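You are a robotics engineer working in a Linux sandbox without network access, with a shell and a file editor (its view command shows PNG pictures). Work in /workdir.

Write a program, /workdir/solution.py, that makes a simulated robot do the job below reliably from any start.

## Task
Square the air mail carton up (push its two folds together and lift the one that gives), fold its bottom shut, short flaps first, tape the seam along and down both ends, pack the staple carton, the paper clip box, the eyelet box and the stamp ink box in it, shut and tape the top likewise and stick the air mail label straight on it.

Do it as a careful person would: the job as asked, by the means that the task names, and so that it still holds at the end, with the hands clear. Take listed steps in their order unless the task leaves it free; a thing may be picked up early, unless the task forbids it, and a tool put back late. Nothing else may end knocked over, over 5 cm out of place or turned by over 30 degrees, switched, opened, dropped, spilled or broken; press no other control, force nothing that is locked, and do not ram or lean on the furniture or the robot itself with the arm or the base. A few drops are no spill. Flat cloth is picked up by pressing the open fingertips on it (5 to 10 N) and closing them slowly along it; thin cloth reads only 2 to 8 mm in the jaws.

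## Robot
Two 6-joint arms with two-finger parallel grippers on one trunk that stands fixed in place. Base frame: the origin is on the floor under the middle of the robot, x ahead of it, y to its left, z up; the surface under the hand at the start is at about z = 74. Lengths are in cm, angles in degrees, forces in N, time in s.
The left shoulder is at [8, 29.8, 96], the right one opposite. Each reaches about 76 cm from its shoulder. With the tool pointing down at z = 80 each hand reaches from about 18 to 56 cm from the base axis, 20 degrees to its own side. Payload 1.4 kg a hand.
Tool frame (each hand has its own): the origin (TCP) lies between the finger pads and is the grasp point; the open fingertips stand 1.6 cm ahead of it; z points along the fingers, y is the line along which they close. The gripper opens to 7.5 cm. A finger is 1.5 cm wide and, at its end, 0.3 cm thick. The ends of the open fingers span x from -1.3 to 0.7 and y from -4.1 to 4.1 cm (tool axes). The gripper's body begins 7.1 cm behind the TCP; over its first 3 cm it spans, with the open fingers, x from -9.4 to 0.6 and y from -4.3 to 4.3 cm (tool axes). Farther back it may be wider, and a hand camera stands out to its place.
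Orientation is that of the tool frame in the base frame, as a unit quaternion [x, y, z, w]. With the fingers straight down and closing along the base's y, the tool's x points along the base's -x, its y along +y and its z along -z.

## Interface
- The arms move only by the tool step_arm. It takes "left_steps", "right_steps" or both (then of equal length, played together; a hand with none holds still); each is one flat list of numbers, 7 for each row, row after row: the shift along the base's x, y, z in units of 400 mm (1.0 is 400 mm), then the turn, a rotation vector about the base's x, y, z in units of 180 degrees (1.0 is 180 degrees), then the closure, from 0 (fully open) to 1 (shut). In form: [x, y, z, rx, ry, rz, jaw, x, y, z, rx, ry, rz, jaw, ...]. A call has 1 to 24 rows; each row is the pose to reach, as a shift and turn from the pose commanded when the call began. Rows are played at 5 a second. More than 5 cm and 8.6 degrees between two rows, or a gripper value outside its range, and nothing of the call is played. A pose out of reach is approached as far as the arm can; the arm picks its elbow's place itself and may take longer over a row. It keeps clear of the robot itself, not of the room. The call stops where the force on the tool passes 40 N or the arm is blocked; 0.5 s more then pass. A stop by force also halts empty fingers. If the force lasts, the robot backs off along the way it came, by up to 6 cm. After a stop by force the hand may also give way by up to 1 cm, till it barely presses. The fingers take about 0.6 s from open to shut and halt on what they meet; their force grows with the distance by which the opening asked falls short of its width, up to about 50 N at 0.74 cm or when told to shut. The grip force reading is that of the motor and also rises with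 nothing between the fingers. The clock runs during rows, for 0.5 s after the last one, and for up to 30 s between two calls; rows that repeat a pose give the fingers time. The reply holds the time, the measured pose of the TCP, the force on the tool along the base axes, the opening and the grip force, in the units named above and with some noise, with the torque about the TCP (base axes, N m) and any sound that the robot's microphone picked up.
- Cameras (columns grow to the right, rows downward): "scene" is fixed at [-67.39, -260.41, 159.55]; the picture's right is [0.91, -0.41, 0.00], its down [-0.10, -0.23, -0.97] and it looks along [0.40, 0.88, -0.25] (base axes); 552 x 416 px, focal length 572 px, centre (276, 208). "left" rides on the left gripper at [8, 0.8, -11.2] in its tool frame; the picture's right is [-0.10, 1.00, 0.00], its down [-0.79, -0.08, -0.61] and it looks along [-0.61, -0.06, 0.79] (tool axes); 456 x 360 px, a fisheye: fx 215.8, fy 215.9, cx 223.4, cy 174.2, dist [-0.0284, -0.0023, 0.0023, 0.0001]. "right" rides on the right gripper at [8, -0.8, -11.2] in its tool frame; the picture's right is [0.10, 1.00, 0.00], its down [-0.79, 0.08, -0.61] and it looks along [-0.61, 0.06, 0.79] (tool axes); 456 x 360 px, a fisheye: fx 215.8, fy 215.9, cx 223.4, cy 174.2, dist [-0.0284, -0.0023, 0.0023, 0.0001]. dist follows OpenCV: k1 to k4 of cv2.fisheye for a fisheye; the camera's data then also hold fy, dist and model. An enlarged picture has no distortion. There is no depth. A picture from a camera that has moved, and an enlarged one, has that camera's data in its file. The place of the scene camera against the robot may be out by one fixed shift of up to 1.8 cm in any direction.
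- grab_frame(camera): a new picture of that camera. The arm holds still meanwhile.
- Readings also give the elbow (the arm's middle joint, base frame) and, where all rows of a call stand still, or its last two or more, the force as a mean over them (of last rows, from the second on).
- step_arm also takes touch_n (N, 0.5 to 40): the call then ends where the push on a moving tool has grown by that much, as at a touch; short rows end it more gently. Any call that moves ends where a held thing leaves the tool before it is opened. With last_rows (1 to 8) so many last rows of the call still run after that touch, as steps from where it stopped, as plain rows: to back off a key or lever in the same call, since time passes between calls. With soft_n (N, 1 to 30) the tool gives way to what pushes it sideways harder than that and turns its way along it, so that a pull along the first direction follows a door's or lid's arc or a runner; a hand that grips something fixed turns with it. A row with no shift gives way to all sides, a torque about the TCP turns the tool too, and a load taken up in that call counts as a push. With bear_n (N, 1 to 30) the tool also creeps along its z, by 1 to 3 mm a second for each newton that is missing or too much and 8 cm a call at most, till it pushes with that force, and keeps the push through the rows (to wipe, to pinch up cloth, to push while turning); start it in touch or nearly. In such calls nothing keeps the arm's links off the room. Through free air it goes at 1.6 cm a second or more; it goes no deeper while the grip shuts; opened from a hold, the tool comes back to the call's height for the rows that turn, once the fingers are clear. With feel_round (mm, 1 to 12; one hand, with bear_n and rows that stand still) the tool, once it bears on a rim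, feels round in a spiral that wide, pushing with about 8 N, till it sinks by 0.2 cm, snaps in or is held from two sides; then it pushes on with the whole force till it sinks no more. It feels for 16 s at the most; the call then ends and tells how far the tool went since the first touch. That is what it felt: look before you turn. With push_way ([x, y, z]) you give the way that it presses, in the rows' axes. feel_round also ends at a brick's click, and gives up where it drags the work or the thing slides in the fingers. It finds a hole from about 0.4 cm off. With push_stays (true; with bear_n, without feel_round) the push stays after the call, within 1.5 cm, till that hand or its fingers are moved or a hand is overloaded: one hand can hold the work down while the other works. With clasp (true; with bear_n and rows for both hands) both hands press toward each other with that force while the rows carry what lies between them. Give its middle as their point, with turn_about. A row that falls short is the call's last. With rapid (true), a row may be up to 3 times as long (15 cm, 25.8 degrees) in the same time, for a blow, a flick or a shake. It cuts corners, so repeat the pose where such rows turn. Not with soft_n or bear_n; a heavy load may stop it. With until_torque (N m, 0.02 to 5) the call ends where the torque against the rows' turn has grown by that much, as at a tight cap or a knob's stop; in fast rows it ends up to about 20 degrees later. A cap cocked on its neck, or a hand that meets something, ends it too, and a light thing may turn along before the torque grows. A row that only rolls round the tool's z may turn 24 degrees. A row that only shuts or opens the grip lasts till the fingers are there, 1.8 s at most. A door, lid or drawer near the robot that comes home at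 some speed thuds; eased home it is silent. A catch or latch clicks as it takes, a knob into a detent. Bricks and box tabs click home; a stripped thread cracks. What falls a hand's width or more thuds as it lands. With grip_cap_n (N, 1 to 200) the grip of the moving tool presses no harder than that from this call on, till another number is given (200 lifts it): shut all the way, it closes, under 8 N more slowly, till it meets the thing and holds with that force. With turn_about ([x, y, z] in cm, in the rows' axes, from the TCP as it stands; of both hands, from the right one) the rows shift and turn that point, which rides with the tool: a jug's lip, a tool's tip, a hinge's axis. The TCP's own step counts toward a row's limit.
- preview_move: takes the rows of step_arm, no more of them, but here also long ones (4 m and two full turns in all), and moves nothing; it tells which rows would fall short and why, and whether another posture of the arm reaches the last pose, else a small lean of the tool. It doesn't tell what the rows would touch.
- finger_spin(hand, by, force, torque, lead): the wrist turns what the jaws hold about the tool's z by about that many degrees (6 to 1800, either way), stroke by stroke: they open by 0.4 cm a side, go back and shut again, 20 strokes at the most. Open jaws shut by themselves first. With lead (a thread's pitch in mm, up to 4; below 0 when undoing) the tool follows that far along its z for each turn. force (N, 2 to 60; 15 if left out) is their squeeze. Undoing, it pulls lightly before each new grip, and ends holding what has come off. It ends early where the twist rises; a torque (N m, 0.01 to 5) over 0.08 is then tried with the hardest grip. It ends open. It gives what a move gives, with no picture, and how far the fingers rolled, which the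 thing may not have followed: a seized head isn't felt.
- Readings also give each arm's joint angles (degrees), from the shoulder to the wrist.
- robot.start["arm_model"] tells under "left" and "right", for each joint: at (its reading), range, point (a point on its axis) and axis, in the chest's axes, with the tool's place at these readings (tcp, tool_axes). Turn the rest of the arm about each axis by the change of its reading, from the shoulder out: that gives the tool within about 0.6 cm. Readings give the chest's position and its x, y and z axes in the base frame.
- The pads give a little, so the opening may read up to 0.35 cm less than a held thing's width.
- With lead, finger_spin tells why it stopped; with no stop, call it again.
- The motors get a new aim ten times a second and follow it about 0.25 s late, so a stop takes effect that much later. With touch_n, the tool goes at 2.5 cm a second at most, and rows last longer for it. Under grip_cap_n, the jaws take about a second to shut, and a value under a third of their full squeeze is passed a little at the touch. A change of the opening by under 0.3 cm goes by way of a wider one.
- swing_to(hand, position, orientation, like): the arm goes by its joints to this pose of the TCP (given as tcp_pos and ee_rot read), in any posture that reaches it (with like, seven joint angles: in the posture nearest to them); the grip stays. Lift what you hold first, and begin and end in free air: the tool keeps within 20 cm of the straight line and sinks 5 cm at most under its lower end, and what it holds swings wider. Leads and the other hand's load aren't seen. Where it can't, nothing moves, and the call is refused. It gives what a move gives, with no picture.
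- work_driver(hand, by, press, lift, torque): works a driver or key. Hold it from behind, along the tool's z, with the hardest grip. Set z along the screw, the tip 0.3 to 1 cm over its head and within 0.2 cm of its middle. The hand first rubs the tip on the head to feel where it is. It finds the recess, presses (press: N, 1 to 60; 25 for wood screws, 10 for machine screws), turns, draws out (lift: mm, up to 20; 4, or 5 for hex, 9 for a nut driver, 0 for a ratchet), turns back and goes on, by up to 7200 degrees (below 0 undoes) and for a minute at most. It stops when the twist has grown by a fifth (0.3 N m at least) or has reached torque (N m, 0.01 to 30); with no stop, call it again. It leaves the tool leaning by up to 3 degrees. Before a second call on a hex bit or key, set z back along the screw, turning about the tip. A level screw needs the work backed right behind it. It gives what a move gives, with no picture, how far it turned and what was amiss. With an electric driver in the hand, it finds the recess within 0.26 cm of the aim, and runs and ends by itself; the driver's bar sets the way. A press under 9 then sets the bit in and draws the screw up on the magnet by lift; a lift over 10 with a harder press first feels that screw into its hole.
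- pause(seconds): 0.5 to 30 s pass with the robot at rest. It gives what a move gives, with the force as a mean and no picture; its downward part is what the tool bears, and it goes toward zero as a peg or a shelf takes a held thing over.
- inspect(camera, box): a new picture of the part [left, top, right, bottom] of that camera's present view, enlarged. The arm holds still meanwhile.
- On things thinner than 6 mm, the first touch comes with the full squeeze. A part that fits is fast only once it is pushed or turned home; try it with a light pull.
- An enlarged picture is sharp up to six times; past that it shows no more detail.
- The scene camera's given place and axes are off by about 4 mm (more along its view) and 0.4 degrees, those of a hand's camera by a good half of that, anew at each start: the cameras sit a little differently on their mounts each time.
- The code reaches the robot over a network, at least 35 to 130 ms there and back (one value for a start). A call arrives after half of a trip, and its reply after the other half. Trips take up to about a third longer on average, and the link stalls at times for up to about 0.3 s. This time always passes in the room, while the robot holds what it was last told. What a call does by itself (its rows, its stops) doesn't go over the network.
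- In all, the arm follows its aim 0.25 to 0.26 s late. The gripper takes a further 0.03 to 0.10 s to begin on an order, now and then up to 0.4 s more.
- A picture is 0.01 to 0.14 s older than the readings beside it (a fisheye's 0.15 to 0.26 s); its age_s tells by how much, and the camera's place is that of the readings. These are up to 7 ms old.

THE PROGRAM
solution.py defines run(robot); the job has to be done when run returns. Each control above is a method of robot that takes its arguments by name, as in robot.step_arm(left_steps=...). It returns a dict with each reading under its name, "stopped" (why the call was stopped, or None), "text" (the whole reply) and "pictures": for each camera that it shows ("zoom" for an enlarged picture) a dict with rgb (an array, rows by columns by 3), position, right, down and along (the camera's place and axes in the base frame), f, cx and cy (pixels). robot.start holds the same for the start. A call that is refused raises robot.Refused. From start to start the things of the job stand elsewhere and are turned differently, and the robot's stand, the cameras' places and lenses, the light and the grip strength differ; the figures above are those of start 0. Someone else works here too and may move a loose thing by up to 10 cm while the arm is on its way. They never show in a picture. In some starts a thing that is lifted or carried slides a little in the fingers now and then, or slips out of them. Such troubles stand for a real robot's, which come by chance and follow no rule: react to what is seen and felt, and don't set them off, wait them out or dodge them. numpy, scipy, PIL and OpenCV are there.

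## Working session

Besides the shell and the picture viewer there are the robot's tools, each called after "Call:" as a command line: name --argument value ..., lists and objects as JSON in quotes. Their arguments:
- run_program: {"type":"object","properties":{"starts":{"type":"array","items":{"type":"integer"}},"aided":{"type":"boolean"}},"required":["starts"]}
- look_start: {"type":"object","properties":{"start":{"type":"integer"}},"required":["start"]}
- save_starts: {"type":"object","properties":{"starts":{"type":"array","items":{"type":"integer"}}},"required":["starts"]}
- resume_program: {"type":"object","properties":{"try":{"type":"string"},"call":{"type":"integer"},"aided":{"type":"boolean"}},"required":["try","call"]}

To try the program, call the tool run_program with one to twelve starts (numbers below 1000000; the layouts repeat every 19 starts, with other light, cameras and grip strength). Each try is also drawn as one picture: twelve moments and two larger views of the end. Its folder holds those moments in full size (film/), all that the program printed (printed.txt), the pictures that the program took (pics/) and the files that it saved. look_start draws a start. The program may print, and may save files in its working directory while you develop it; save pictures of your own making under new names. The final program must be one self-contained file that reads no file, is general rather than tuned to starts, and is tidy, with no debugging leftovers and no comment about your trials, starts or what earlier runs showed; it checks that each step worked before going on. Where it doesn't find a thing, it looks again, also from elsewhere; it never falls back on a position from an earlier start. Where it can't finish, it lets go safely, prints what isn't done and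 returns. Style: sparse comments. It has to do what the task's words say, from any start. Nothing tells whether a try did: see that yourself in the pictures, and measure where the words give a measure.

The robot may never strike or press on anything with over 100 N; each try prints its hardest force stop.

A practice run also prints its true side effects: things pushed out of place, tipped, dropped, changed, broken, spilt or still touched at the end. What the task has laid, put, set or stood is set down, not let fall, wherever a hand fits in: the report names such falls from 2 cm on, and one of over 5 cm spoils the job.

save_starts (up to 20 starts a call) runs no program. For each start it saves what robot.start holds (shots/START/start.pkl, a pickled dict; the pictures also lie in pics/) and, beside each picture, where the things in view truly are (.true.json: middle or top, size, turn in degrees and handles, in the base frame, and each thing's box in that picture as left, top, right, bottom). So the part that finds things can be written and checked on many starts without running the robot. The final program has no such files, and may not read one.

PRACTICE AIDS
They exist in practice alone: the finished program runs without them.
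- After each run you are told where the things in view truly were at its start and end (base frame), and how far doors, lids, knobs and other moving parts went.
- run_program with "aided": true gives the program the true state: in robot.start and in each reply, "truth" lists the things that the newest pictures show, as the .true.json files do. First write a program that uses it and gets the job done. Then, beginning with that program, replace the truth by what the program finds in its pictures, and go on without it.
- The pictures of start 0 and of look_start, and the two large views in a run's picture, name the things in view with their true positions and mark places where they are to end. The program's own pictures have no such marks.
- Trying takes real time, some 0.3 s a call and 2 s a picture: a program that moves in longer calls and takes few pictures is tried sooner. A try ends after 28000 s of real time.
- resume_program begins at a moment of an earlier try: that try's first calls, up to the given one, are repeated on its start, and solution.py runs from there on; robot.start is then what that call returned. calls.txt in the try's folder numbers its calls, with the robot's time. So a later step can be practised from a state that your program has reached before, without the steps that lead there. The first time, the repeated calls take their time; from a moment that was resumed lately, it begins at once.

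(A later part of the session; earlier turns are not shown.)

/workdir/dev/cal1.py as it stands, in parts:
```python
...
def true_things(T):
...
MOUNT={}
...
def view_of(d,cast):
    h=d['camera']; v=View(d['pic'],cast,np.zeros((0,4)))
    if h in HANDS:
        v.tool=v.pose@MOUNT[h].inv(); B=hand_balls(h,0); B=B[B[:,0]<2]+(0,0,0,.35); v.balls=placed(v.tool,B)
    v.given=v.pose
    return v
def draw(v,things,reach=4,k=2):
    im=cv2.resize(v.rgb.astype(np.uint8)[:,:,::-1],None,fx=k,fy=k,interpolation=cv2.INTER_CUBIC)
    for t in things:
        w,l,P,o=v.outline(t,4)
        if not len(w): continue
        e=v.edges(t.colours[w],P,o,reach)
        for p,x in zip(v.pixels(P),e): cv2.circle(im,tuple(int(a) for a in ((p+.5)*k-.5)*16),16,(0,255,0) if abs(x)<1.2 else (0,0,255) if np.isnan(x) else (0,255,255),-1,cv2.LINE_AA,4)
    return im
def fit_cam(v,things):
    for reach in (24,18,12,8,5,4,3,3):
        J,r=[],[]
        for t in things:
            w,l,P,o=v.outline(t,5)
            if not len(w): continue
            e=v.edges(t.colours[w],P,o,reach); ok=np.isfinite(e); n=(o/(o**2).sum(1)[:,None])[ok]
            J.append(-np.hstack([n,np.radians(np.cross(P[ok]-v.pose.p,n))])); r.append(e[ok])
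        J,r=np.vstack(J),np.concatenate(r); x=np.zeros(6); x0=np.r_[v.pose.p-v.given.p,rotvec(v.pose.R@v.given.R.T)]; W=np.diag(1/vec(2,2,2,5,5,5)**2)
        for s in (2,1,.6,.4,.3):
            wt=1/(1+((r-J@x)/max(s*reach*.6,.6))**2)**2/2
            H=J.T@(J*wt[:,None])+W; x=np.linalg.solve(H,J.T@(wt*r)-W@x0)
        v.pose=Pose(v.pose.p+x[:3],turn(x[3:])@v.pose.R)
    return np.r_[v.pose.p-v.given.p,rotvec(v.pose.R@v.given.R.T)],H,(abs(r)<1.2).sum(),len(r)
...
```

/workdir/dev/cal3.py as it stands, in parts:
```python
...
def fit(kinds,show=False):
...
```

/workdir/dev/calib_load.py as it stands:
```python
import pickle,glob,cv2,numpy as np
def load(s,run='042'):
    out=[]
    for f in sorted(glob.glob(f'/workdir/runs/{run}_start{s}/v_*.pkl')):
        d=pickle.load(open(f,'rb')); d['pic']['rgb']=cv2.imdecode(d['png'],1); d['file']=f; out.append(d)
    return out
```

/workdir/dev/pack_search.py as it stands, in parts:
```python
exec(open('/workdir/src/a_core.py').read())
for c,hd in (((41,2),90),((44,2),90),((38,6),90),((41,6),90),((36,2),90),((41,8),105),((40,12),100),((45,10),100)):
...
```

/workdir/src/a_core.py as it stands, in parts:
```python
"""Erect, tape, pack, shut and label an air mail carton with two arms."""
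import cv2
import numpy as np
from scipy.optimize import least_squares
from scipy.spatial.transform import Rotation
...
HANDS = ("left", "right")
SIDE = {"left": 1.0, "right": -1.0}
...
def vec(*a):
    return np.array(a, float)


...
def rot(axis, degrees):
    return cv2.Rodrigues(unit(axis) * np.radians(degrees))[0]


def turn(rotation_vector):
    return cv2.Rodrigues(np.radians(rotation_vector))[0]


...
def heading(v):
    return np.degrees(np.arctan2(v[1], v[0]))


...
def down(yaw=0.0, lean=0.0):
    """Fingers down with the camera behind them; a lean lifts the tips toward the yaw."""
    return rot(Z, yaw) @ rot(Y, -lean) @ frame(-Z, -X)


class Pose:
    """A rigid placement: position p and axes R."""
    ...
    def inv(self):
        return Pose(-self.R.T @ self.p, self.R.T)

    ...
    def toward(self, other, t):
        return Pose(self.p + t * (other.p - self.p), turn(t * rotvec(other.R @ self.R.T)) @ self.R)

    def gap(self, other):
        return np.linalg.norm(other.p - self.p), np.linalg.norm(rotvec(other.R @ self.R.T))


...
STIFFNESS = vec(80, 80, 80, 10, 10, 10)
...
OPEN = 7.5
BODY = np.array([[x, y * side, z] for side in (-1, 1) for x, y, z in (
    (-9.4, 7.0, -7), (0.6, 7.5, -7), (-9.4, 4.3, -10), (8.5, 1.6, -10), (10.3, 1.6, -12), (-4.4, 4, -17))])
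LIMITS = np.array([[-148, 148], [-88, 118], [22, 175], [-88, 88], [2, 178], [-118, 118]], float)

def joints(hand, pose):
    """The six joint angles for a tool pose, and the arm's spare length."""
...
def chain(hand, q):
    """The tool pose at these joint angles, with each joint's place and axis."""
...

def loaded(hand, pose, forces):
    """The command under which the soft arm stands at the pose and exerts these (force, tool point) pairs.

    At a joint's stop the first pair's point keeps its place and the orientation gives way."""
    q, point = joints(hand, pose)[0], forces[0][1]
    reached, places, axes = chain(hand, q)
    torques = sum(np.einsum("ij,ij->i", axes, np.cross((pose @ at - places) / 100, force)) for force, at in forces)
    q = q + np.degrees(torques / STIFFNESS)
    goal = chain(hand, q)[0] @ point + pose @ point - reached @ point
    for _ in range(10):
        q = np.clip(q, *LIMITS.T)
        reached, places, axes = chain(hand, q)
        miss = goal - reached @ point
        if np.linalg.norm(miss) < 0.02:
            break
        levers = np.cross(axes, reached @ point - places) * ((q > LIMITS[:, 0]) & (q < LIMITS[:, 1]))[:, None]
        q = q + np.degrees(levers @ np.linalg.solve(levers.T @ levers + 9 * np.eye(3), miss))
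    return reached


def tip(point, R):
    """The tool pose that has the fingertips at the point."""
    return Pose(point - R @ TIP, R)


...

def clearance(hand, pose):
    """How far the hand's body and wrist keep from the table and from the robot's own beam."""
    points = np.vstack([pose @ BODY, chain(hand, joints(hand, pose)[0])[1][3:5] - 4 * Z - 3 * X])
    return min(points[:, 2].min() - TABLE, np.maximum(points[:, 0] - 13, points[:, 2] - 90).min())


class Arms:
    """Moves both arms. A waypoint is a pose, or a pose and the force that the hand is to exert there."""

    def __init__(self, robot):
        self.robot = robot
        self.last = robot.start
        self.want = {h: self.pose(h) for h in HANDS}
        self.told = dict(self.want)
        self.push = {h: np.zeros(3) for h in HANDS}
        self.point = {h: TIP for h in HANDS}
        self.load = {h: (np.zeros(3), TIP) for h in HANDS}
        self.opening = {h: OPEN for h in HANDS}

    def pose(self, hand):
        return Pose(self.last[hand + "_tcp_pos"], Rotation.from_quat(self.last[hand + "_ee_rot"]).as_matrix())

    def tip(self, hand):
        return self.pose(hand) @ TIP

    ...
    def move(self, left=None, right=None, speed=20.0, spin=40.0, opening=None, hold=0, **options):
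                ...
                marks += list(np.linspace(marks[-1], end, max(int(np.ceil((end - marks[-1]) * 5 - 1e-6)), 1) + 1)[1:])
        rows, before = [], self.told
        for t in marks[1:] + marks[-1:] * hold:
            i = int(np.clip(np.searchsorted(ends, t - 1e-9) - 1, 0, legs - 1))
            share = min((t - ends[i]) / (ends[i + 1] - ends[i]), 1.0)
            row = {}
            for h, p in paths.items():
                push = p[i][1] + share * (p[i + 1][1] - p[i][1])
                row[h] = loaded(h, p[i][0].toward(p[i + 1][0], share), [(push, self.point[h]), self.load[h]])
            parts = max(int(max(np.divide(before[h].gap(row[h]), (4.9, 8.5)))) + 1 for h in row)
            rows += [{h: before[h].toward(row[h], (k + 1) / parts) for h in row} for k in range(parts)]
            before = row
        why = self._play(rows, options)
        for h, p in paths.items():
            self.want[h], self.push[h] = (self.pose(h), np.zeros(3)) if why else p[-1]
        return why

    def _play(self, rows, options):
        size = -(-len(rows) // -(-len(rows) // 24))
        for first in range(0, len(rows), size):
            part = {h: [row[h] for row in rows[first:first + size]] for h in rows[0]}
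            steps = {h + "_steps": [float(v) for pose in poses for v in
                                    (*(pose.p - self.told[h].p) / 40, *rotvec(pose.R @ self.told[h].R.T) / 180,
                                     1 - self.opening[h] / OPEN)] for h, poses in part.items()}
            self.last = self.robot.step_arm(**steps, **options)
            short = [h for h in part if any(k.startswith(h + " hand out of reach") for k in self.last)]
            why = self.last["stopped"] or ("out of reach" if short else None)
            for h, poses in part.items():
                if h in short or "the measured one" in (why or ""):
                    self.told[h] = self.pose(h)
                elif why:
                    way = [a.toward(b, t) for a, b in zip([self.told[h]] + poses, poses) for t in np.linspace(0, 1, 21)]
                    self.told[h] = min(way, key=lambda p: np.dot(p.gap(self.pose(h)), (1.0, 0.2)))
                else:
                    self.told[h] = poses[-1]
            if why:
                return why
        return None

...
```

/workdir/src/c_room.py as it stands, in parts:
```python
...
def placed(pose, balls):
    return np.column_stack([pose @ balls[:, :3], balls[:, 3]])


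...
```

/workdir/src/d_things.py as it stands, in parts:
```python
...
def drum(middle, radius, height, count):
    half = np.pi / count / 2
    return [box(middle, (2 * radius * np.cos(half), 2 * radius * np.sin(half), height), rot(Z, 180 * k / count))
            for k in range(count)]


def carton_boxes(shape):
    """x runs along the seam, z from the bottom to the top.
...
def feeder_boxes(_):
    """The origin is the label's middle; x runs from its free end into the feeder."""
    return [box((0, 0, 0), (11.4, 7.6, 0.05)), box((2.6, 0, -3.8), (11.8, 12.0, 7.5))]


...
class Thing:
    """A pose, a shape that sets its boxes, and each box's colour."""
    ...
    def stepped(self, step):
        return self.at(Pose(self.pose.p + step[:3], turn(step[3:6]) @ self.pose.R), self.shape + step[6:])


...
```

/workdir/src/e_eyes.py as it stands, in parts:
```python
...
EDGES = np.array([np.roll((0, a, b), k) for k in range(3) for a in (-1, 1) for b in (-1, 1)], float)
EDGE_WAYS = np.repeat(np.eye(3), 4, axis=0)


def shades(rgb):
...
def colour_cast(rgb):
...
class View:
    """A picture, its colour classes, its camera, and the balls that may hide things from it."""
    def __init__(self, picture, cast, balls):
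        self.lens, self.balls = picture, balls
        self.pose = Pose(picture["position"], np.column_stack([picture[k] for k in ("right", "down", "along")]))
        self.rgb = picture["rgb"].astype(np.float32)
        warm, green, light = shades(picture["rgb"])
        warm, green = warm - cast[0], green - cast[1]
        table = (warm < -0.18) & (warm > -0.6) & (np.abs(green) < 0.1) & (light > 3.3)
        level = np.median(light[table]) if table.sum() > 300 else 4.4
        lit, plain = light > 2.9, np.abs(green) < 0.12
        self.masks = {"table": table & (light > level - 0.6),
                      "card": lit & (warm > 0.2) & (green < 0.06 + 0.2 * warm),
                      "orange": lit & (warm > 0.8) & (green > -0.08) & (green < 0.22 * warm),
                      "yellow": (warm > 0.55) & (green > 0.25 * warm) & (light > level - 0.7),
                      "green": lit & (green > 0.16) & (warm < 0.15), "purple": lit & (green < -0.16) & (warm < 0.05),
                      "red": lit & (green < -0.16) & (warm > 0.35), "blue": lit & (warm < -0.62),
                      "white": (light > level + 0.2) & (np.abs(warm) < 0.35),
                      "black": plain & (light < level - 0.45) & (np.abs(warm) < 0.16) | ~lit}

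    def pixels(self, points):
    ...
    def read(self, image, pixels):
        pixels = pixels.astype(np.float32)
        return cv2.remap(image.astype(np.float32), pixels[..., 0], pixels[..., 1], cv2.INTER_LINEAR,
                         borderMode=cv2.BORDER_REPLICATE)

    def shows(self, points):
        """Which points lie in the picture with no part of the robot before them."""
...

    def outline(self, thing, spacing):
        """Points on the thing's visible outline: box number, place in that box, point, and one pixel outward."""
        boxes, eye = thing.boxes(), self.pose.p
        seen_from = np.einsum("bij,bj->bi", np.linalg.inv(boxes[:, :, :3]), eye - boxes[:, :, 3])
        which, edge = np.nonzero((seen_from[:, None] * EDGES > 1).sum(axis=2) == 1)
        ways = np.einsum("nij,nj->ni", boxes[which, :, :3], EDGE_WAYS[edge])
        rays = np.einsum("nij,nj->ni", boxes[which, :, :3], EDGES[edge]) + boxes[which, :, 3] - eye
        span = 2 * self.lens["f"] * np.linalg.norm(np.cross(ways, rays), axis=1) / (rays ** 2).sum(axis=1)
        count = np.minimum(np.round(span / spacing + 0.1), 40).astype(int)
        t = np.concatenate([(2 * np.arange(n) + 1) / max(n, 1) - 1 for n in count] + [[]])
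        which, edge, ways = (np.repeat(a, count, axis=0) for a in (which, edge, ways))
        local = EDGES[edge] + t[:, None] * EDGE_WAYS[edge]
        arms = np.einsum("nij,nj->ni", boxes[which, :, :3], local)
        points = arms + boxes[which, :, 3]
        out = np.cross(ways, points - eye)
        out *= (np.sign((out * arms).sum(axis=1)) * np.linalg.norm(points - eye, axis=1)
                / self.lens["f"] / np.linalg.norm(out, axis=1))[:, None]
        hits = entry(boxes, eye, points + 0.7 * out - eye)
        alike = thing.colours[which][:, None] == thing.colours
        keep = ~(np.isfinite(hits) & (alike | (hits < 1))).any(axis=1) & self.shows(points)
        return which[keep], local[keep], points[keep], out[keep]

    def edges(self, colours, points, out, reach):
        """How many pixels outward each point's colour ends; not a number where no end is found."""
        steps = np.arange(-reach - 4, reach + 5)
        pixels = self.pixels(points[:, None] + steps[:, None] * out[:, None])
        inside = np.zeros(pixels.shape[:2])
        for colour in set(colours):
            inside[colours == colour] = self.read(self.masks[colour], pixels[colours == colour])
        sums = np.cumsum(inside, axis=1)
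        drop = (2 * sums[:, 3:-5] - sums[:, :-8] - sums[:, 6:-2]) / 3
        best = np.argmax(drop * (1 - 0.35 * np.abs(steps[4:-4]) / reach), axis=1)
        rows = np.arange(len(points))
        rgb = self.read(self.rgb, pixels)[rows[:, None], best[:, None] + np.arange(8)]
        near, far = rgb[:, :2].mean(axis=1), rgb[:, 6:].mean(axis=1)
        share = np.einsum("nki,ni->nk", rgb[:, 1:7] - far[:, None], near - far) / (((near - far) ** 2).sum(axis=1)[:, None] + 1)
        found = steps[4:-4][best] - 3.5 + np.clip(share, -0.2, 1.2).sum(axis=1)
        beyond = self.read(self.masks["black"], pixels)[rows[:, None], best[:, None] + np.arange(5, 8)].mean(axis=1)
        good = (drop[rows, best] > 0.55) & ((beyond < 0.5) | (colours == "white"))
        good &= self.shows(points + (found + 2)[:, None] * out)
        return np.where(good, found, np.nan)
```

```bash
cd /workdir/dev && python3 - <<'E'
from cal3 import *
fit(['off','base','mount'],True)
fit(['off','base','grav','mount'],True)
fit(['off','base'],True)
E
```

```text
4 l 21 [-0.47  1.16  0.25  2.3   0.61  2.6   1.    0.14 -0.09 -0.22 -1.13 -0.14  0.22 -0.19 -0.06 -0.08 -0.04]
4 r 19 [ 0.19  0.35  0.42  0.98 -0.56  2.45  0.53 -0.44 -0.65  0.01 -1.04  0.15 -0.07  0.06  0.08 -0.54  0.07]
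6 l 18 [ 0.28 -0.28  0.16  3.92 -0.69  1.79  1.76  0.14 -0.61 -0.23 -0.33  0.01  0.11 -0.4  -0.12 -0.45 -0.01]
6 r 20 [ 0.01  0.9   0.65  2.24  1.22 -0.89  1.3  -0.41 -0.4   0.02 -1.38 -0.08  0.22 -0.06  0.17 -0.18 -0.1 ]
9 l 20 [-0.21 -0.04  0.74 -0.59 -0.54  0.07  0.29  0.64  0.12 -0.16 -0.28  0.19 -0.12 -0.73 -0.22 -0.25  0.05]
9 r 21 [-0.57  0.63 -0.6  -1.95 -0.11 -3.44 -1.39  0.38  0.06 -0.05 -0.25  0.38 -0.06 -0.12 -0.28 -0.37 -0.05]
42 l 21 [-0.56  1.45 -0.12  2.51  0.59  2.43  1.06  0.32 -0.03 -0.13 -1.01  0.01  0.14 -0.19 -0.1  -0.23 -0.01]
42 r 20 [ 0.08  0.45  0.32  0.98 -0.4   2.61  0.41 -0.4  -0.79  0.13 -1.26 -0.11  0.17 -0.41 -0.01 -0.14 -0.02]
['off', 'base', 'mount'] [1.04 1.16 1.65 1.15 1.14 1.05 1.16 0.94] tip rms [0.24 0.27 0.25] rot [0.31 0.61 0.33]
4 l 21 [-0.46  1.28 -0.17  1.98  0.63  2.61  0.93  0.21  0.24 -0.38 -1.14  0.    0.12  0.43  0.64  2.14 -0.12  0.18  0.06 -0.07 -0.11 -0.02]
4 r 19 [ 0.18 -0.1   0.07  0.82 -0.63  2.4   0.52 -0.43 -0.46  0.31 -1.19  0.06  0.12  0.44  1.22 -0.91  0.1  -0.06  0.32  0.11 -0.37  0.06]
6 l 18 [ 0.33 -1.37 -0.49  3.99 -0.63  1.8   1.91  0.12 -0.39 -0.43 -0.31  0.11  0.22  0.23  1.23  5.1   0.04  0.02 -0.14 -0.13 -0.5   0.02]
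6 r 20 [ 0.03  1.04  0.36  2.    1.17 -0.92  1.13 -0.46 -0.26  0.36 -1.82  0.02  0.05  0.65  1.28 -1.01 -0.07  0.23  0.25  0.24 -0.1  -0.1 ]
9 l 20 [-0.29 -1.04  1.07 -0.7  -0.39  0.05  0.38  0.6   0.12 -0.28 -0.49  0.09  0.03  0.35  1.25  0.74  0.12 -0.09 -0.57 -0.16 -0.11  0.04]
9 r 21 [-0.58  0.54 -0.04 -1.91 -0.1  -3.44 -1.41  0.32  0.11  0.04 -0.3   0.01 -0.14  0.38  0.34  2.27  0.39 -0.05  0.03 -0.26 -0.35 -0.05]
42 l 21 [-0.54  1.52  0.04  2.55  0.61  2.46  1.04  0.31  0.05 -0.22 -1.07  0.01 -0.06  0.31  0.34  2.73  0.08  0.15 -0.05 -0.1  -0.28 -0.01]
42 r 20 [ 0.1   0.18  0.52  0.94 -0.42  2.62  0.44 -0.43 -0.67  0.23 -1.25  0.03 -0.03  0.33  0.53 -0.04 -0.12  0.17 -0.26 -0.01 -0.1  -0.01]
['off', 'base', 'grav', 'mount'] [0.97 1.09 1.51 1.   1.04 1.02 1.14 0.93] tip rms [0.25 0.26 0.24] rot [0.29 0.62 0.32]
4 l 21 [-0.55  0.97  0.85  1.55  0.69  2.5   1.03  0.34  0.34 -0.22 -0.92]
4 r 19 [ 0.21  0.36  0.6   0.68 -0.62  2.63  0.48 -0.5  -0.59 -0.03 -1.2 ]
6 l 18 [ 0.3   0.27 -0.57  3.89 -0.78  1.74  1.43  0.43 -0.21 -0.07 -0.31]
6 r 20 [-0.13  0.7   1.34  1.55  1.34 -1.02  1.22 -0.22 -0.14 -0.14 -1.47]
9 l 20 [-0.3  -0.37  1.08 -0.89 -0.66 -0.01 -0.11  0.83  0.53  0.1  -0.46]
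9 r 21 [-0.64  0.36 -0.68 -1.66  0.14 -3.47 -1.56  0.29 -0.15 -0.05 -0.42]
42 l 21 [-0.63  1.69 -0.2   2.3   0.7   2.36  0.98  0.49  0.19 -0.19 -1.07]
42 r 20 [ 0.07  0.18 -0.24  1.51 -0.13  2.68  0.33 -0.59 -0.64 -0.07 -1.01]
['off', 'base'] [1.52 1.49 2.05 1.42 1.65 1.32 1.42 1.5 ] tip rms [0.27 0.31 0.27] rot [0.38 0.63 0.36]
```

```bash
cd /workdir
python3 - <<'E'
s=open('/workdir/src/a_core.py').read()
a=s.index('def loaded(hand'); b=s.index('def tip(point')
s=s[:a]+s[b:]
a=s.index('def clearance(hand')
s=s[:a]+'''def twist(place, axis, about):
    """The shift and turn of a point for one degree round an axis through a place."""
    return np.r_[np.radians(np.cross(axis, about - place)), axis]


class Flaws:
    """How far an arm truly is from its readings: joint offsets, its base's shift and tilt, its camera's seat."""

    SPREAD = vec(0.6, 1.0, 0.8, 2.4, 0.9, 2.4, 0.45, 0.5, 0.4, 0.3, 0.5, 0.2, 0.2, 0.25, 0.3, 0.3, 0.3)

    def __init__(self, hand, values=np.zeros(17)):
        self.hand, self.values = hand, values
        self.foot = vec(6, 30 * SIDE[hand], 96)
        usual, places, axes = chain(hand, joints(hand, Pose((38, 22 * SIDE[hand], 84), down()))[0])
        turns = [(p, a) for p, a in zip(places, axes)] + [(self.foot, X), (self.foot, Y)]
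        self.made_up = np.array([twist(p, a, usual.p)[:3] for p, a in turns])
        tilt = vec(*values[9:11] + (0, -0.9), 0)
        shift = values[6:9] - 0.3 * Z - np.r_[values[:6], tilt[:2]] @ self.made_up
        self.base = Pose(self.foot + shift, turn(tilt)) @ Pose(-self.foot)
        self.seat = Pose(values[11:14], turn(values[14:]))

    def offsets(self, q):
        pose, places, axes = chain(self.hand, q)
        weight = np.einsum("ij,ij->i", axes, np.cross(pose @ (-3.5, 0, -11) - places, -0.1 * Z))
        return self.values[:6] + weight * (0, 0, 0, 0.45, 1.0, 1.0)

    def true(self, read):
        q = joints(self.hand, read)[0]
        return self.base @ chain(self.hand, q + self.offsets(q))[0]

    def levers(self, tool, camera):
        """How each of the values shifts and turns the camera."""
        _, places, axes = chain(self.hand, joints(self.hand, tool)[0])
        turns = [(p, a) for p, a in zip(places, axes)] + [(self.foot, X), (self.foot, Y)]
        turns = np.array([twist(p, a, camera.p) for p, a in turns]) - np.pad(self.made_up, ((0, 0), (0, 3)))
        return np.vstack([turns[:6], np.eye(3, 6), turns[6:], np.kron(np.eye(2), camera.R.T)]).T

    def command(self, pose, forces, trim):
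        """The command under which the soft arm stands at the pose and exerts these (force, tool point) pairs.

        At a joint's stop the first pair's point keeps its place and the orientation gives way."""
        pose, point = self.base.inv() @ pose, forces[0][1]
        q = joints(self.hand, pose)[0]
        reached, places, axes = chain(self.hand, q)
        torques = sum(np.einsum("ij,ij->i", axes, np.cross((pose @ at - places) / 100, force)) for force, at in forces)
        q = q - self.offsets(q) + np.degrees(torques / STIFFNESS) + trim
        goal = chain(self.hand, q)[0] @ point + pose @ point - reached @ point
        for _ in range(10):
            q = np.clip(q, *LIMITS.T)
            reached, places, axes = chain(self.hand, q)
            miss = goal - reached @ point
            if np.linalg.norm(miss) < 0.02:
                break
            levers = np.cross(axes, reached @ point - places) * ((q > LIMITS[:, 0]) & (q < LIMITS[:, 1]))[:, None]
            q = q + np.degrees(levers @ np.linalg.solve(levers.T @ levers + 9 * np.eye(3), miss))
        return reached


'''+s[s.index('class Arms'):]
s=s.replace('''BODY = np.array([[x, y * side, z] for side in (-1, 1) for x, y, z in (
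    (-9.4, 7.0, -7), (0.6, 7.5, -7), (-9.4, 4.3, -10), (8.5, 1.6, -10), (10.3, 1.6, -12), (-4.4, 4, -17))])
''','')
s=s.replace('''        self.want = {h: self.pose(h) for h in HANDS}
        self.told = dict(self.want)
''','''        self.flaws = {h: Flaws(h) for h in HANDS}
        self.want = {h: self.pose(h) for h in HANDS}
        self.told = {h: self.read(h) for h in HANDS}
        self.trim = {h: np.zeros(6) for h in HANDS}
''')
s=s.replace('''    def pose(self, hand):
        return Pose(self.last[hand + "_tcp_pos"], Rotation.from_quat(self.last[hand + "_ee_rot"]).as_matrix())
''','''    def read(self, hand):
        return Pose(self.last[hand + "_tcp_pos"], Rotation.from_quat(self.last[hand + "_ee_rot"]).as_matrix())

    def pose(self, hand):
        return self.flaws[hand].true(self.read(hand))
''')
s=s.replace('''row[h] = loaded(h, p[i][0].toward(p[i + 1][0], share), [(push, self.point[h]), self.load[h]])''','''row[h] = self.flaws[h].command(p[i][0].toward(p[i + 1][0], share),
                                               [(push, self.point[h]), self.load[h]], self.trim[h])''')
s=s.replace('self.told[h] = self.pose(h)','self.told[h] = self.read(h)').replace('p.gap(self.pose(h))','p.gap(self.read(h))')
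s=s.replace('from scipy.optimize import least_squares','from scipy.linalg import block_diag')
open('/workdir/src/a_core.py','w').write(s)

s=open('/workdir/src/e_eyes.py').read()
a=s.index('        beyond = self.read(self.masks["black"]')
s=s[:a]+'''        dark = self.read(self.masks["black"], pixels)[rows[:, None], best[:, None] + np.arange(5, 8)].mean(axis=1)
        hidden = (dark > 0.5) & (colours != "white") | ~self.shows(points + (found + 2)[:, None] * out)
        return np.where(drop[rows, best] < 0.55, 1e3, np.where(hidden, np.nan, found))

    def moved(self, by):
        view = copy.copy(self)
        view.pose = Pose(self.pose.p + by[:3], turn(by[3:]) @ self.pose.R)
        return view


class Fit:
    """Moves things, each within its spreads, and cameras, within their doubt, till outlines and pictures agree."""

    def __init__(self, things, spreads, views, reaches=(20, 14, 9, 6, 4, 3), doubt=None):
        doubt = np.diag(np.tile(VIEW_DOUBT, len(views)) ** 2) if doubt is None else doubt
        spreads = [np.pad(np.array(s, float), (0, 6 + len(t.shape) - len(s))) for s, t in zip(spreads, things)]
        starts = np.cumsum([0] + [len(s) for s in spreads] + [6] * len(views))
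        parts = [slice(a, b) for a, b in zip(starts, starts[1:])]
        prior = block_diag(np.diag(np.maximum(np.concatenate(spreads), 1e-4) ** -2), np.linalg.inv(doubt))
        x = np.zeros(starts[-1])
        for reach in reaches:
            rows, misses, owners = [np.zeros((0, len(x)))], [[]], [[]]
            for i, first in enumerate(things):
                thing = first.stepped(x[parts[i]])
                boxes = thing.boxes()
                bends = {k: thing.stepped(np.eye(len(spreads[i]))[k]).boxes() - boxes
                         for k in np.flatnonzero(spreads[i]) if k > 5}
                for part, view in zip(parts[len(things):], views):
                    view = view.moved(x[part])
                    which, local, points, out = view.outline(thing.colours, boxes)
                    if len(which) < 4:
                        continue
                    miss = view.edges(thing.colours[which], points, out, reach)
                    normal, row = out / (out ** 2).sum(axis=1)[:, None], np.zeros((len(which), len(x)))
                    row[:, part] = -np.hstack([normal, np.radians(np.cross(points - view.pose.p, normal))])
                    row[:, starts[i]:starts[i] + 6] = np.hstack([normal, np.radians(np.cross(points - thing.pose.p, normal))])
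                    for k, bend in bends.items():
                        row[:, starts[i] + k] = np.einsum("ni,nij,nj->n", normal, bend[which], np.c_[local, np.ones(len(local))])
                    seen = np.isfinite(miss)
                    rows.append(row[seen])
                    misses.append(miss[seen])
                    owners.append(np.full(seen.sum(), i))
            rows, misses, owners = np.vstack(rows), np.concatenate(misses), np.concatenate(owners)
            step = np.zeros(len(x))
            for slack in (1.2, 0.6, 0.35, 0.25):
                weights = 0.5 / (1 + ((misses - rows @ step) / max(slack * reach, 1.0)) ** 2) ** 2
                information = rows.T @ (rows * weights[:, None]) + prior
                step = np.linalg.solve(information, rows.T @ (weights * misses) - prior @ x)
            x = x + step
        close = np.abs(misses - rows @ step) < 1.5
        self.things = [thing.stepped(x[part]) for thing, part in zip(things, parts)]
        self.twists = x[starts[len(things)]:]
        self.errors = [np.sqrt(np.diag(np.linalg.inv(information)))[part] for part in parts[:len(things)]]
        self.counts = [close[owners == i].sum() for i in range(len(things))]
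        self.shares = [count / ((owners == i).sum() + 2) for i, count in enumerate(self.counts)]
        self.thing, self.error, self.count, self.share = self.things[0], self.errors[0], self.counts[0], self.shares[0]
'''
s=s.replace('def outline(self, thing, spacing):','def outline(self, colours, boxes, spacing=5):').replace('        boxes, eye = thing.boxes(), self.pose.p\n','        eye = self.pose.p\n').replace('thing.colours[which][:, None] == thing.colours','colours[which][:, None] == colours')
s=s.replace('"""How many pixels outward each point\'s colour ends; not a number where no end is found."""','"""How many pixels outward each point\'s colour ends: very many if nowhere, not a number if it is hidden."""')
s=s.replace('EDGE_WAYS = np.repeat(np.eye(3), 4, axis=0)\n','EDGE_WAYS = np.repeat(np.eye(3), 4, axis=0)\nVIEW_DOUBT = vec(0.15, 0.15, 0.15, 0.25, 0.25, 0.25)\n')
s=s.replace('self.rgb = picture["rgb"].astype(np.float32)','self.rgb = picture["rgb"]')
s=s.replace('''        return cv2.remap(image.astype(np.float32), pixels[..., 0], pixels[..., 1], cv2.INTER_LINEAR,
                         borderMode=cv2.BORDER_REPLICATE)''','''        values = cv2.remap(image, pixels[..., 0], pixels[..., 1], cv2.INTER_LINEAR, borderMode=cv2.BORDER_REPLICATE)
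        return values / 255''')
s=s.replace('''| ~lit}
''','''| ~lit}
        self.masks = {name: mask * np.uint8(255) for name, mask in self.masks.items()}
''').replace('.sum(axis=1)[:, None] + 1)','.sum(axis=1)[:, None] + 1e-5)')
open('/workdir/src/e_eyes.py','w').write(s)
s=open('/workdir/src/a_core.py').read().replace('import cv2\n','import copy\n\nimport cv2\n'); open('/workdir/src/a_core.py','w').write(s)
s=open('/workdir/dev/cal1.py').read()
s=s[:s.index('def fit_cam')].replace('v.outline(t,4)','v.outline(t.colours,t.boxes(),4)').replace('(0,0,255) if np.isnan(x)','(255,0,255) if np.isnan(x) else (0,0,255) if x>99')
s=s.replace("v.balls=placed(v.tool,B)","v.balls=placed(v.tool,B); v.hand=h; v.seat=MOUNT[h]")
open('/workdir/dev/cal1.py','w').write(s)
E
cat > dev/cal4.py <<'E'
from cal1 import *
import time
def corrected(v,F):
    w=copy.copy(v); tool=F[v.hand].true(v.tool); w.pose=tool@v.seat@F[v.hand].seat; w.balls=placed(tool@v.tool.inv(),v.balls); return w
def calibrate(things,spreads,raw,F,reaches):
    views=[corrected(v,F) for v in raw]
    L=np.vstack([np.kron([v.hand==h for h in HANDS],F[v.hand].levers(v.tool,v.pose)) for v in views]); S=np.tile(Flaws.SPREAD,2)**2
    old=np.concatenate([F[h].values for h in HANDS]); back=(L@old).reshape(-1,6)
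    doubt=L*S@L.T+np.diag(np.tile(VIEW_DOUBT,len(views))**2)*.4
    return views,L,S,doubt,back,old
if __name__=='__main__':
  # gun shape with cameras from truth
  def gb(p): return drum((-10.8+p[0],5.75+p[1],p[2]),5.5+p[3],4.8+p[4],10)+[box((-23.45+p[5],3.3+p[6],p[7]),(12.1+p[8],2.2+p[9],3.4+p[10]))]
  def lb(p): return [box((0,0,0),(11.4+p[0],7.6+p[1],.05))]
  def cb(p): return carton_boxes(p)
  O=pickle.load(open('cal2.pkl','rb'))
  for s in (4,6,9,42):
    D=load(s); T=true_things(D[-1]['truth']); casts={c:colour_cast(next(d for d in D if d['camera']==c)['pic']['rgb']) for c in ('scene',*HANDS)}
    X0={d['file']:d['x'] for d in O[s]}
    raw=[view_of(d,casts[d['camera']]) for d in D if d['file'] in X0]; F={h:Flaws(h) for h in HANDS}
    views,L,S,doubt,_,_=calibrate(0,0,raw,F,0)
    things=[T['carton'],Thing(gb,GUN.colours,T['gun'].pose,np.zeros(11)),Thing(lb,['white'],T['feeder'].pose,[0,0])]+[T[n] for n in BOXES]
    sp=[[.05,.05,0,0,0,.3],[.05,.05,0,0,0,.3]+[.5]*11,[.05,.05,0,0,0,.3,.5,.5]]+[[.05,.05,0,0,0,.3]]*4
    t=time.time(); f=Fit(things,sp,views,(24,18,12,8,5,4,3,3),doubt)
    e=S*(L.T@np.linalg.solve(doubt,f.twists))
    print(s,round(time.time()-t,1),np.array(f.shares),'\n gun',f.things[1].shape,'label',f.things[2].shape,'\n',e[:17]/Flaws.SPREAD,'\n',e[17:]/Flaws.SPREAD)
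E
cd dev && python3 cal4.py
```

```text
4 2.4 [0.97 0.72 0.77 0.64 0.65 0.78 0.81] 
 gun [ 0.26 -0.03  0.14 -0.26  0.24  0.56 -0.32 -0.25  0.81 -0.3  -0.75] label [ 0.07 -0.24] 
 [-0.86  1.49  0.14  0.92  0.63  1.08 -0.11  0.93  1.36 -1.3  -0.46  0.92  0.2   0.46 -0.23  0.4   0.15] 
 [ 0.1   0.67  0.24  0.37 -0.62  1.03  0.15 -1.1   0.5   0.63 -0.38 -0.15 -1.56  0.48 -1.41 -0.47 -0.23]
6 2.4 [0.91 0.67 0.77 0.72 0.53 0.48 0.7 ] 
 gun [ 0.33 -0.01  0.04 -0.14  0.05  0.68 -0.36 -0.39  0.78 -0.15 -0.89] label [-0.02 -0.17] 
 [ 0.22  0.47 -0.28  1.55 -0.73  0.66  0.59  0.91  1.39 -1.09  0.89  0.14  0.46 -0.86 -0.98  0.64  0.61] 
 [-0.12  0.83  0.86  0.89  1.36 -0.35 -0.12 -1.29  0.87  0.74 -1.43  0.87 -0.21  0.76 -0.37 -0.21 -0.68]
9 2.3 [0.93 0.72 0.68 0.74 0.64 0.78 0.74] 
 gun [ 0.2  -0.32  0.2  -0.35  0.57  0.54 -0.61 -0.26  0.78 -0.29 -0.55] label [-0.03  0.4 ] 
 [ 0.01  0.41  0.56 -0.35 -0.55  0.06  0.02  0.7   1.47 -0.82  0.73 -0.45  0.44 -1.62 -0.49  0.38  0.49] 
 [-0.33  0.91 -0.68 -0.92 -0.12 -1.4  -0.08 -0.4   0.98  0.76  0.63  0.   -1.61 -0.53 -0.85  0.68  0.23]
42 2.5 [0.95 0.71 0.79 0.58 0.64 0.8  0.81] 
 gun [ 0.25 -0.09  0.08 -0.23  0.26  0.53 -0.34 -0.24  0.82 -0.39 -0.52] label [ 0.02 -0.31] 
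 [-0.81  1.73 -0.29  1.01  0.63  1.05 -0.07  1.01  1.23 -0.9  -0.69  0.67 -0.37  0.15 -0.79  0.47  0.31] 
 [ 0.05  0.58  0.35  0.34 -0.41  1.13  0.12 -1.03  0.53  0.86 -0.35  0.83  0.82 -0.28 -0.29  0.13 -0.15]
```

```bash
cd /workdir && sed -i 's/tilt = vec(\*values\[9:11\] + (0, -0.9), 0)/tilt = vec(*values[9:11] + (-0.25 * SIDE[hand], -0.9), 0)/; s/shift = values\[6:9\] - 0.3 \* Z - /shift = values[6:9] + (0, 0.4 * SIDE[hand], 0.15) - /; s/weight \* (0, 0, 0, 0.45, 1.0, 1.0)/weight * (0, 0, 0, 0.45, 1.0, 1.0) + (0, 0.7, 0, 0, 0, 0)/' src/a_core.py && cd dev && cat > cal5.py <<'E'
from cal4 import *
def gb(p): return drum((-10.8,5.75,0),5.5,4.8,10)+[box((-23.45,3.3,0),(12.1,2.2,3.0))]
s=4; D=load(s); T=true_things(D[-1]['truth']); casts={c:colour_cast(next(d for d in D if d['camera']==c)['pic']['rgb']) for c in ('scene',*HANDS)}
raw=[view_of(d,casts[d['camera']]) for d in D if d['camera']!='scene']; F={h:Flaws(h) for h in HANDS}
views,L,S,doubt,_,_=calibrate(0,0,raw,F,0)
things=[T['carton']]+[T[n] for n in BOXES]
f=Fit(things,[[.05,.05,0,0,0,.3]]*5,views,(24,18,12,8,5,4,3,3),doubt)
views=[v.moved(x) for v,x in zip(views,f.twists.reshape(-1,6))]
g=Thing(gb,GUN.colours,T['gun'].pose); c=g.pose@(-15,4,0)
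best=sorted(views,key=lambda v:-len(v.outline(g.colours,g.boxes())[0]))[:6]; ims=[]
for v in best:
    im=draw(v,[g],4,4); u=(v.pixels(c[None])[0]*4); ims.append(cv2.getRectSubPix(im,(620,620),tuple(map(float,u))))
cv2.imwrite('/workdir/pics/m.png',np.vstack([np.hstack(ims[:3]),np.hstack(ims[3:])]))
E
python3 cal5.py; echo ok
```

```text
ok
```

View /workdir/pics/m.png

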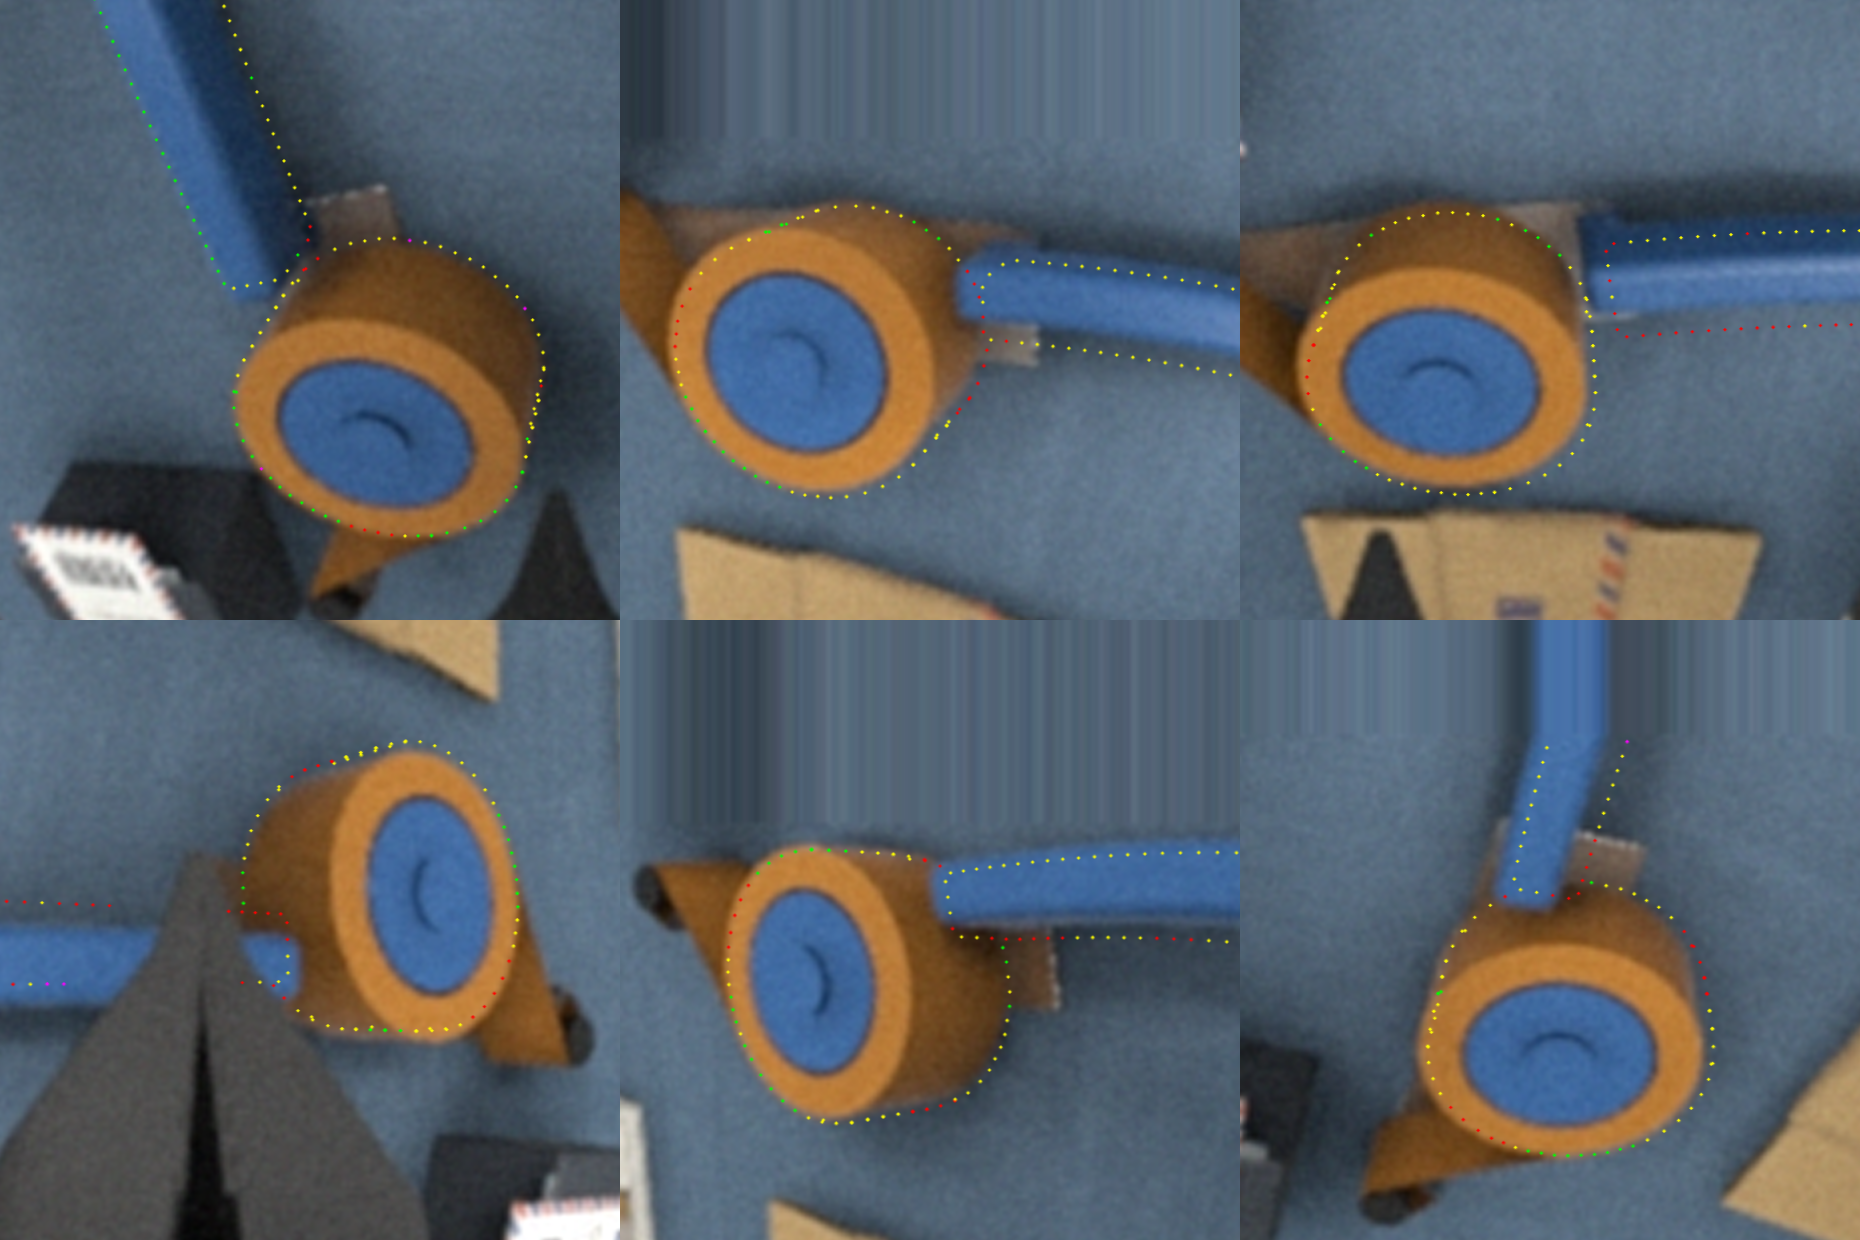

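```bash
cd /workdir && sed -i 's/(alike | (hits < 1))/(alike | (hits < 0.985))/' src/e_eyes.py && cd dev && cat > cal6.py <<'E'
from cal4 import *
def strip(a,b,w):
    a,b=vec(*a,0),vec(*b,0); return box((a+b)/2+w*Z,(np.linalg.norm(b-a),.1,4.8),rot(Z,heading(b-a)))
def gb(p):
    return (drum((-10.6+p[0],5.7+p[1],p[2]),5.3+p[3],4.8,10)+[strip((-8.2+p[0],10.3+p[1]),(-.6+p[12],-1.1+p[13]),p[2])]+drum((-10.6+p[0],5.7+p[1],2.4+p[2]),3.6+p[4],.1,8)
      +[box((-22.9+p[5],2.95+p[6],p[7]),(12.9+p[8],2.1+p[9],2.8+p[10]),rot(Z,p[11]))]+drum((p[12],p[13],0),1.25+p[14],5.4+p[15],4))
COL=['orange']*11+['blue']*9+['black']*4
ed=View.edges
def edges(self,colours,points,out,reach):
    m=self.masks; self.masks=dict(m,dark=m['black'],black=m['black']*0); r=ed(self,np.where(colours=='black','dark',colours),points,out,reach); self.masks=m; return r
View.edges=edges
for s in (4,6,9,42):
    D=load(s); T=true_things(D[-1]['truth']); casts={c:colour_cast(next(d for d in D if d['camera']==c)['pic']['rgb']) for c in ('scene',*HANDS)}
    raw=[view_of(d,casts[d['camera']]) for d in D if d['camera']!='scene']; F={h:Flaws(h) for h in HANDS}
    views,L,S,doubt,_,_=calibrate(0,0,raw,F,0)
    things=[T['carton'],Thing(gb,COL,T['gun'].pose,np.zeros(16)),Thing(lambda p:feeder_boxes(0)[:1],['white'],T['feeder'].pose)]+[T[n] for n in BOXES]
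    k=[.05,.05,0,0,0,.3]
    f=Fit(things,[k,[0]*6+[.5]*11+[2]+[.5]*4]+[k]*5,views,(24,18,12,8,5,4,3,3),doubt); print(s,np.array(f.shares),f.things[1].shape)
    if s==4:
        views=[v.moved(x) for v,x in zip(views,f.twists.reshape(-1,6))]; g=f.things[1]; c=g.pose@(-12,4,0)
        best=sorted(views,key=lambda v:-len(v.outline(g.colours,g.boxes())[0]))[:6]; ims=[]
        for v in best:
            im=draw(v,[g],4,4); u=(v.pixels(c[None])[0]*4); ims.append(cv2.getRectSubPix(im,(600,500),tuple(map(float,u))))
        cv2.imwrite('/workdir/pics/m.png',np.vstack([np.hstack(ims[:3]),np.hstack(ims[3:])]))
E
python3 cal6.py
```

```text
4 [0.97 0.67 0.76 0.64 0.65 0.77 0.81] [ 0.11 -0.03  0.02  0.04  0.01 -0.01 -0.04 -0.22  0.04 -0.2  -0.12  0.16  0.12 -0.31  0.06 -0.52]
6 [0.91 0.58 0.78 0.73 0.55 0.49 0.71] [ 0.1  -0.02  0.03  0.09  0.04  0.18 -0.1  -0.41  0.06 -0.05 -0.35  0.53  0.2  -0.18 -0.03 -0.19]
9 [0.93 0.61 0.72 0.73 0.65 0.78 0.74] [ 0.06 -0.19  0.06 -0.12 -0.02  0.08 -0.16 -0.28  0.08 -0.17 -0.02 -0.99 -0.03 -0.61  0.77  0.01]
42 [0.95 0.66 0.78 0.58 0.64 0.79 0.8 ] [ 0.1  -0.09 -0.01  0.06  0.05 -0.02 -0.08 -0.22  0.03 -0.31  0.13  0.29  0.19 -0.36 -0.01 -0.4 ]
```

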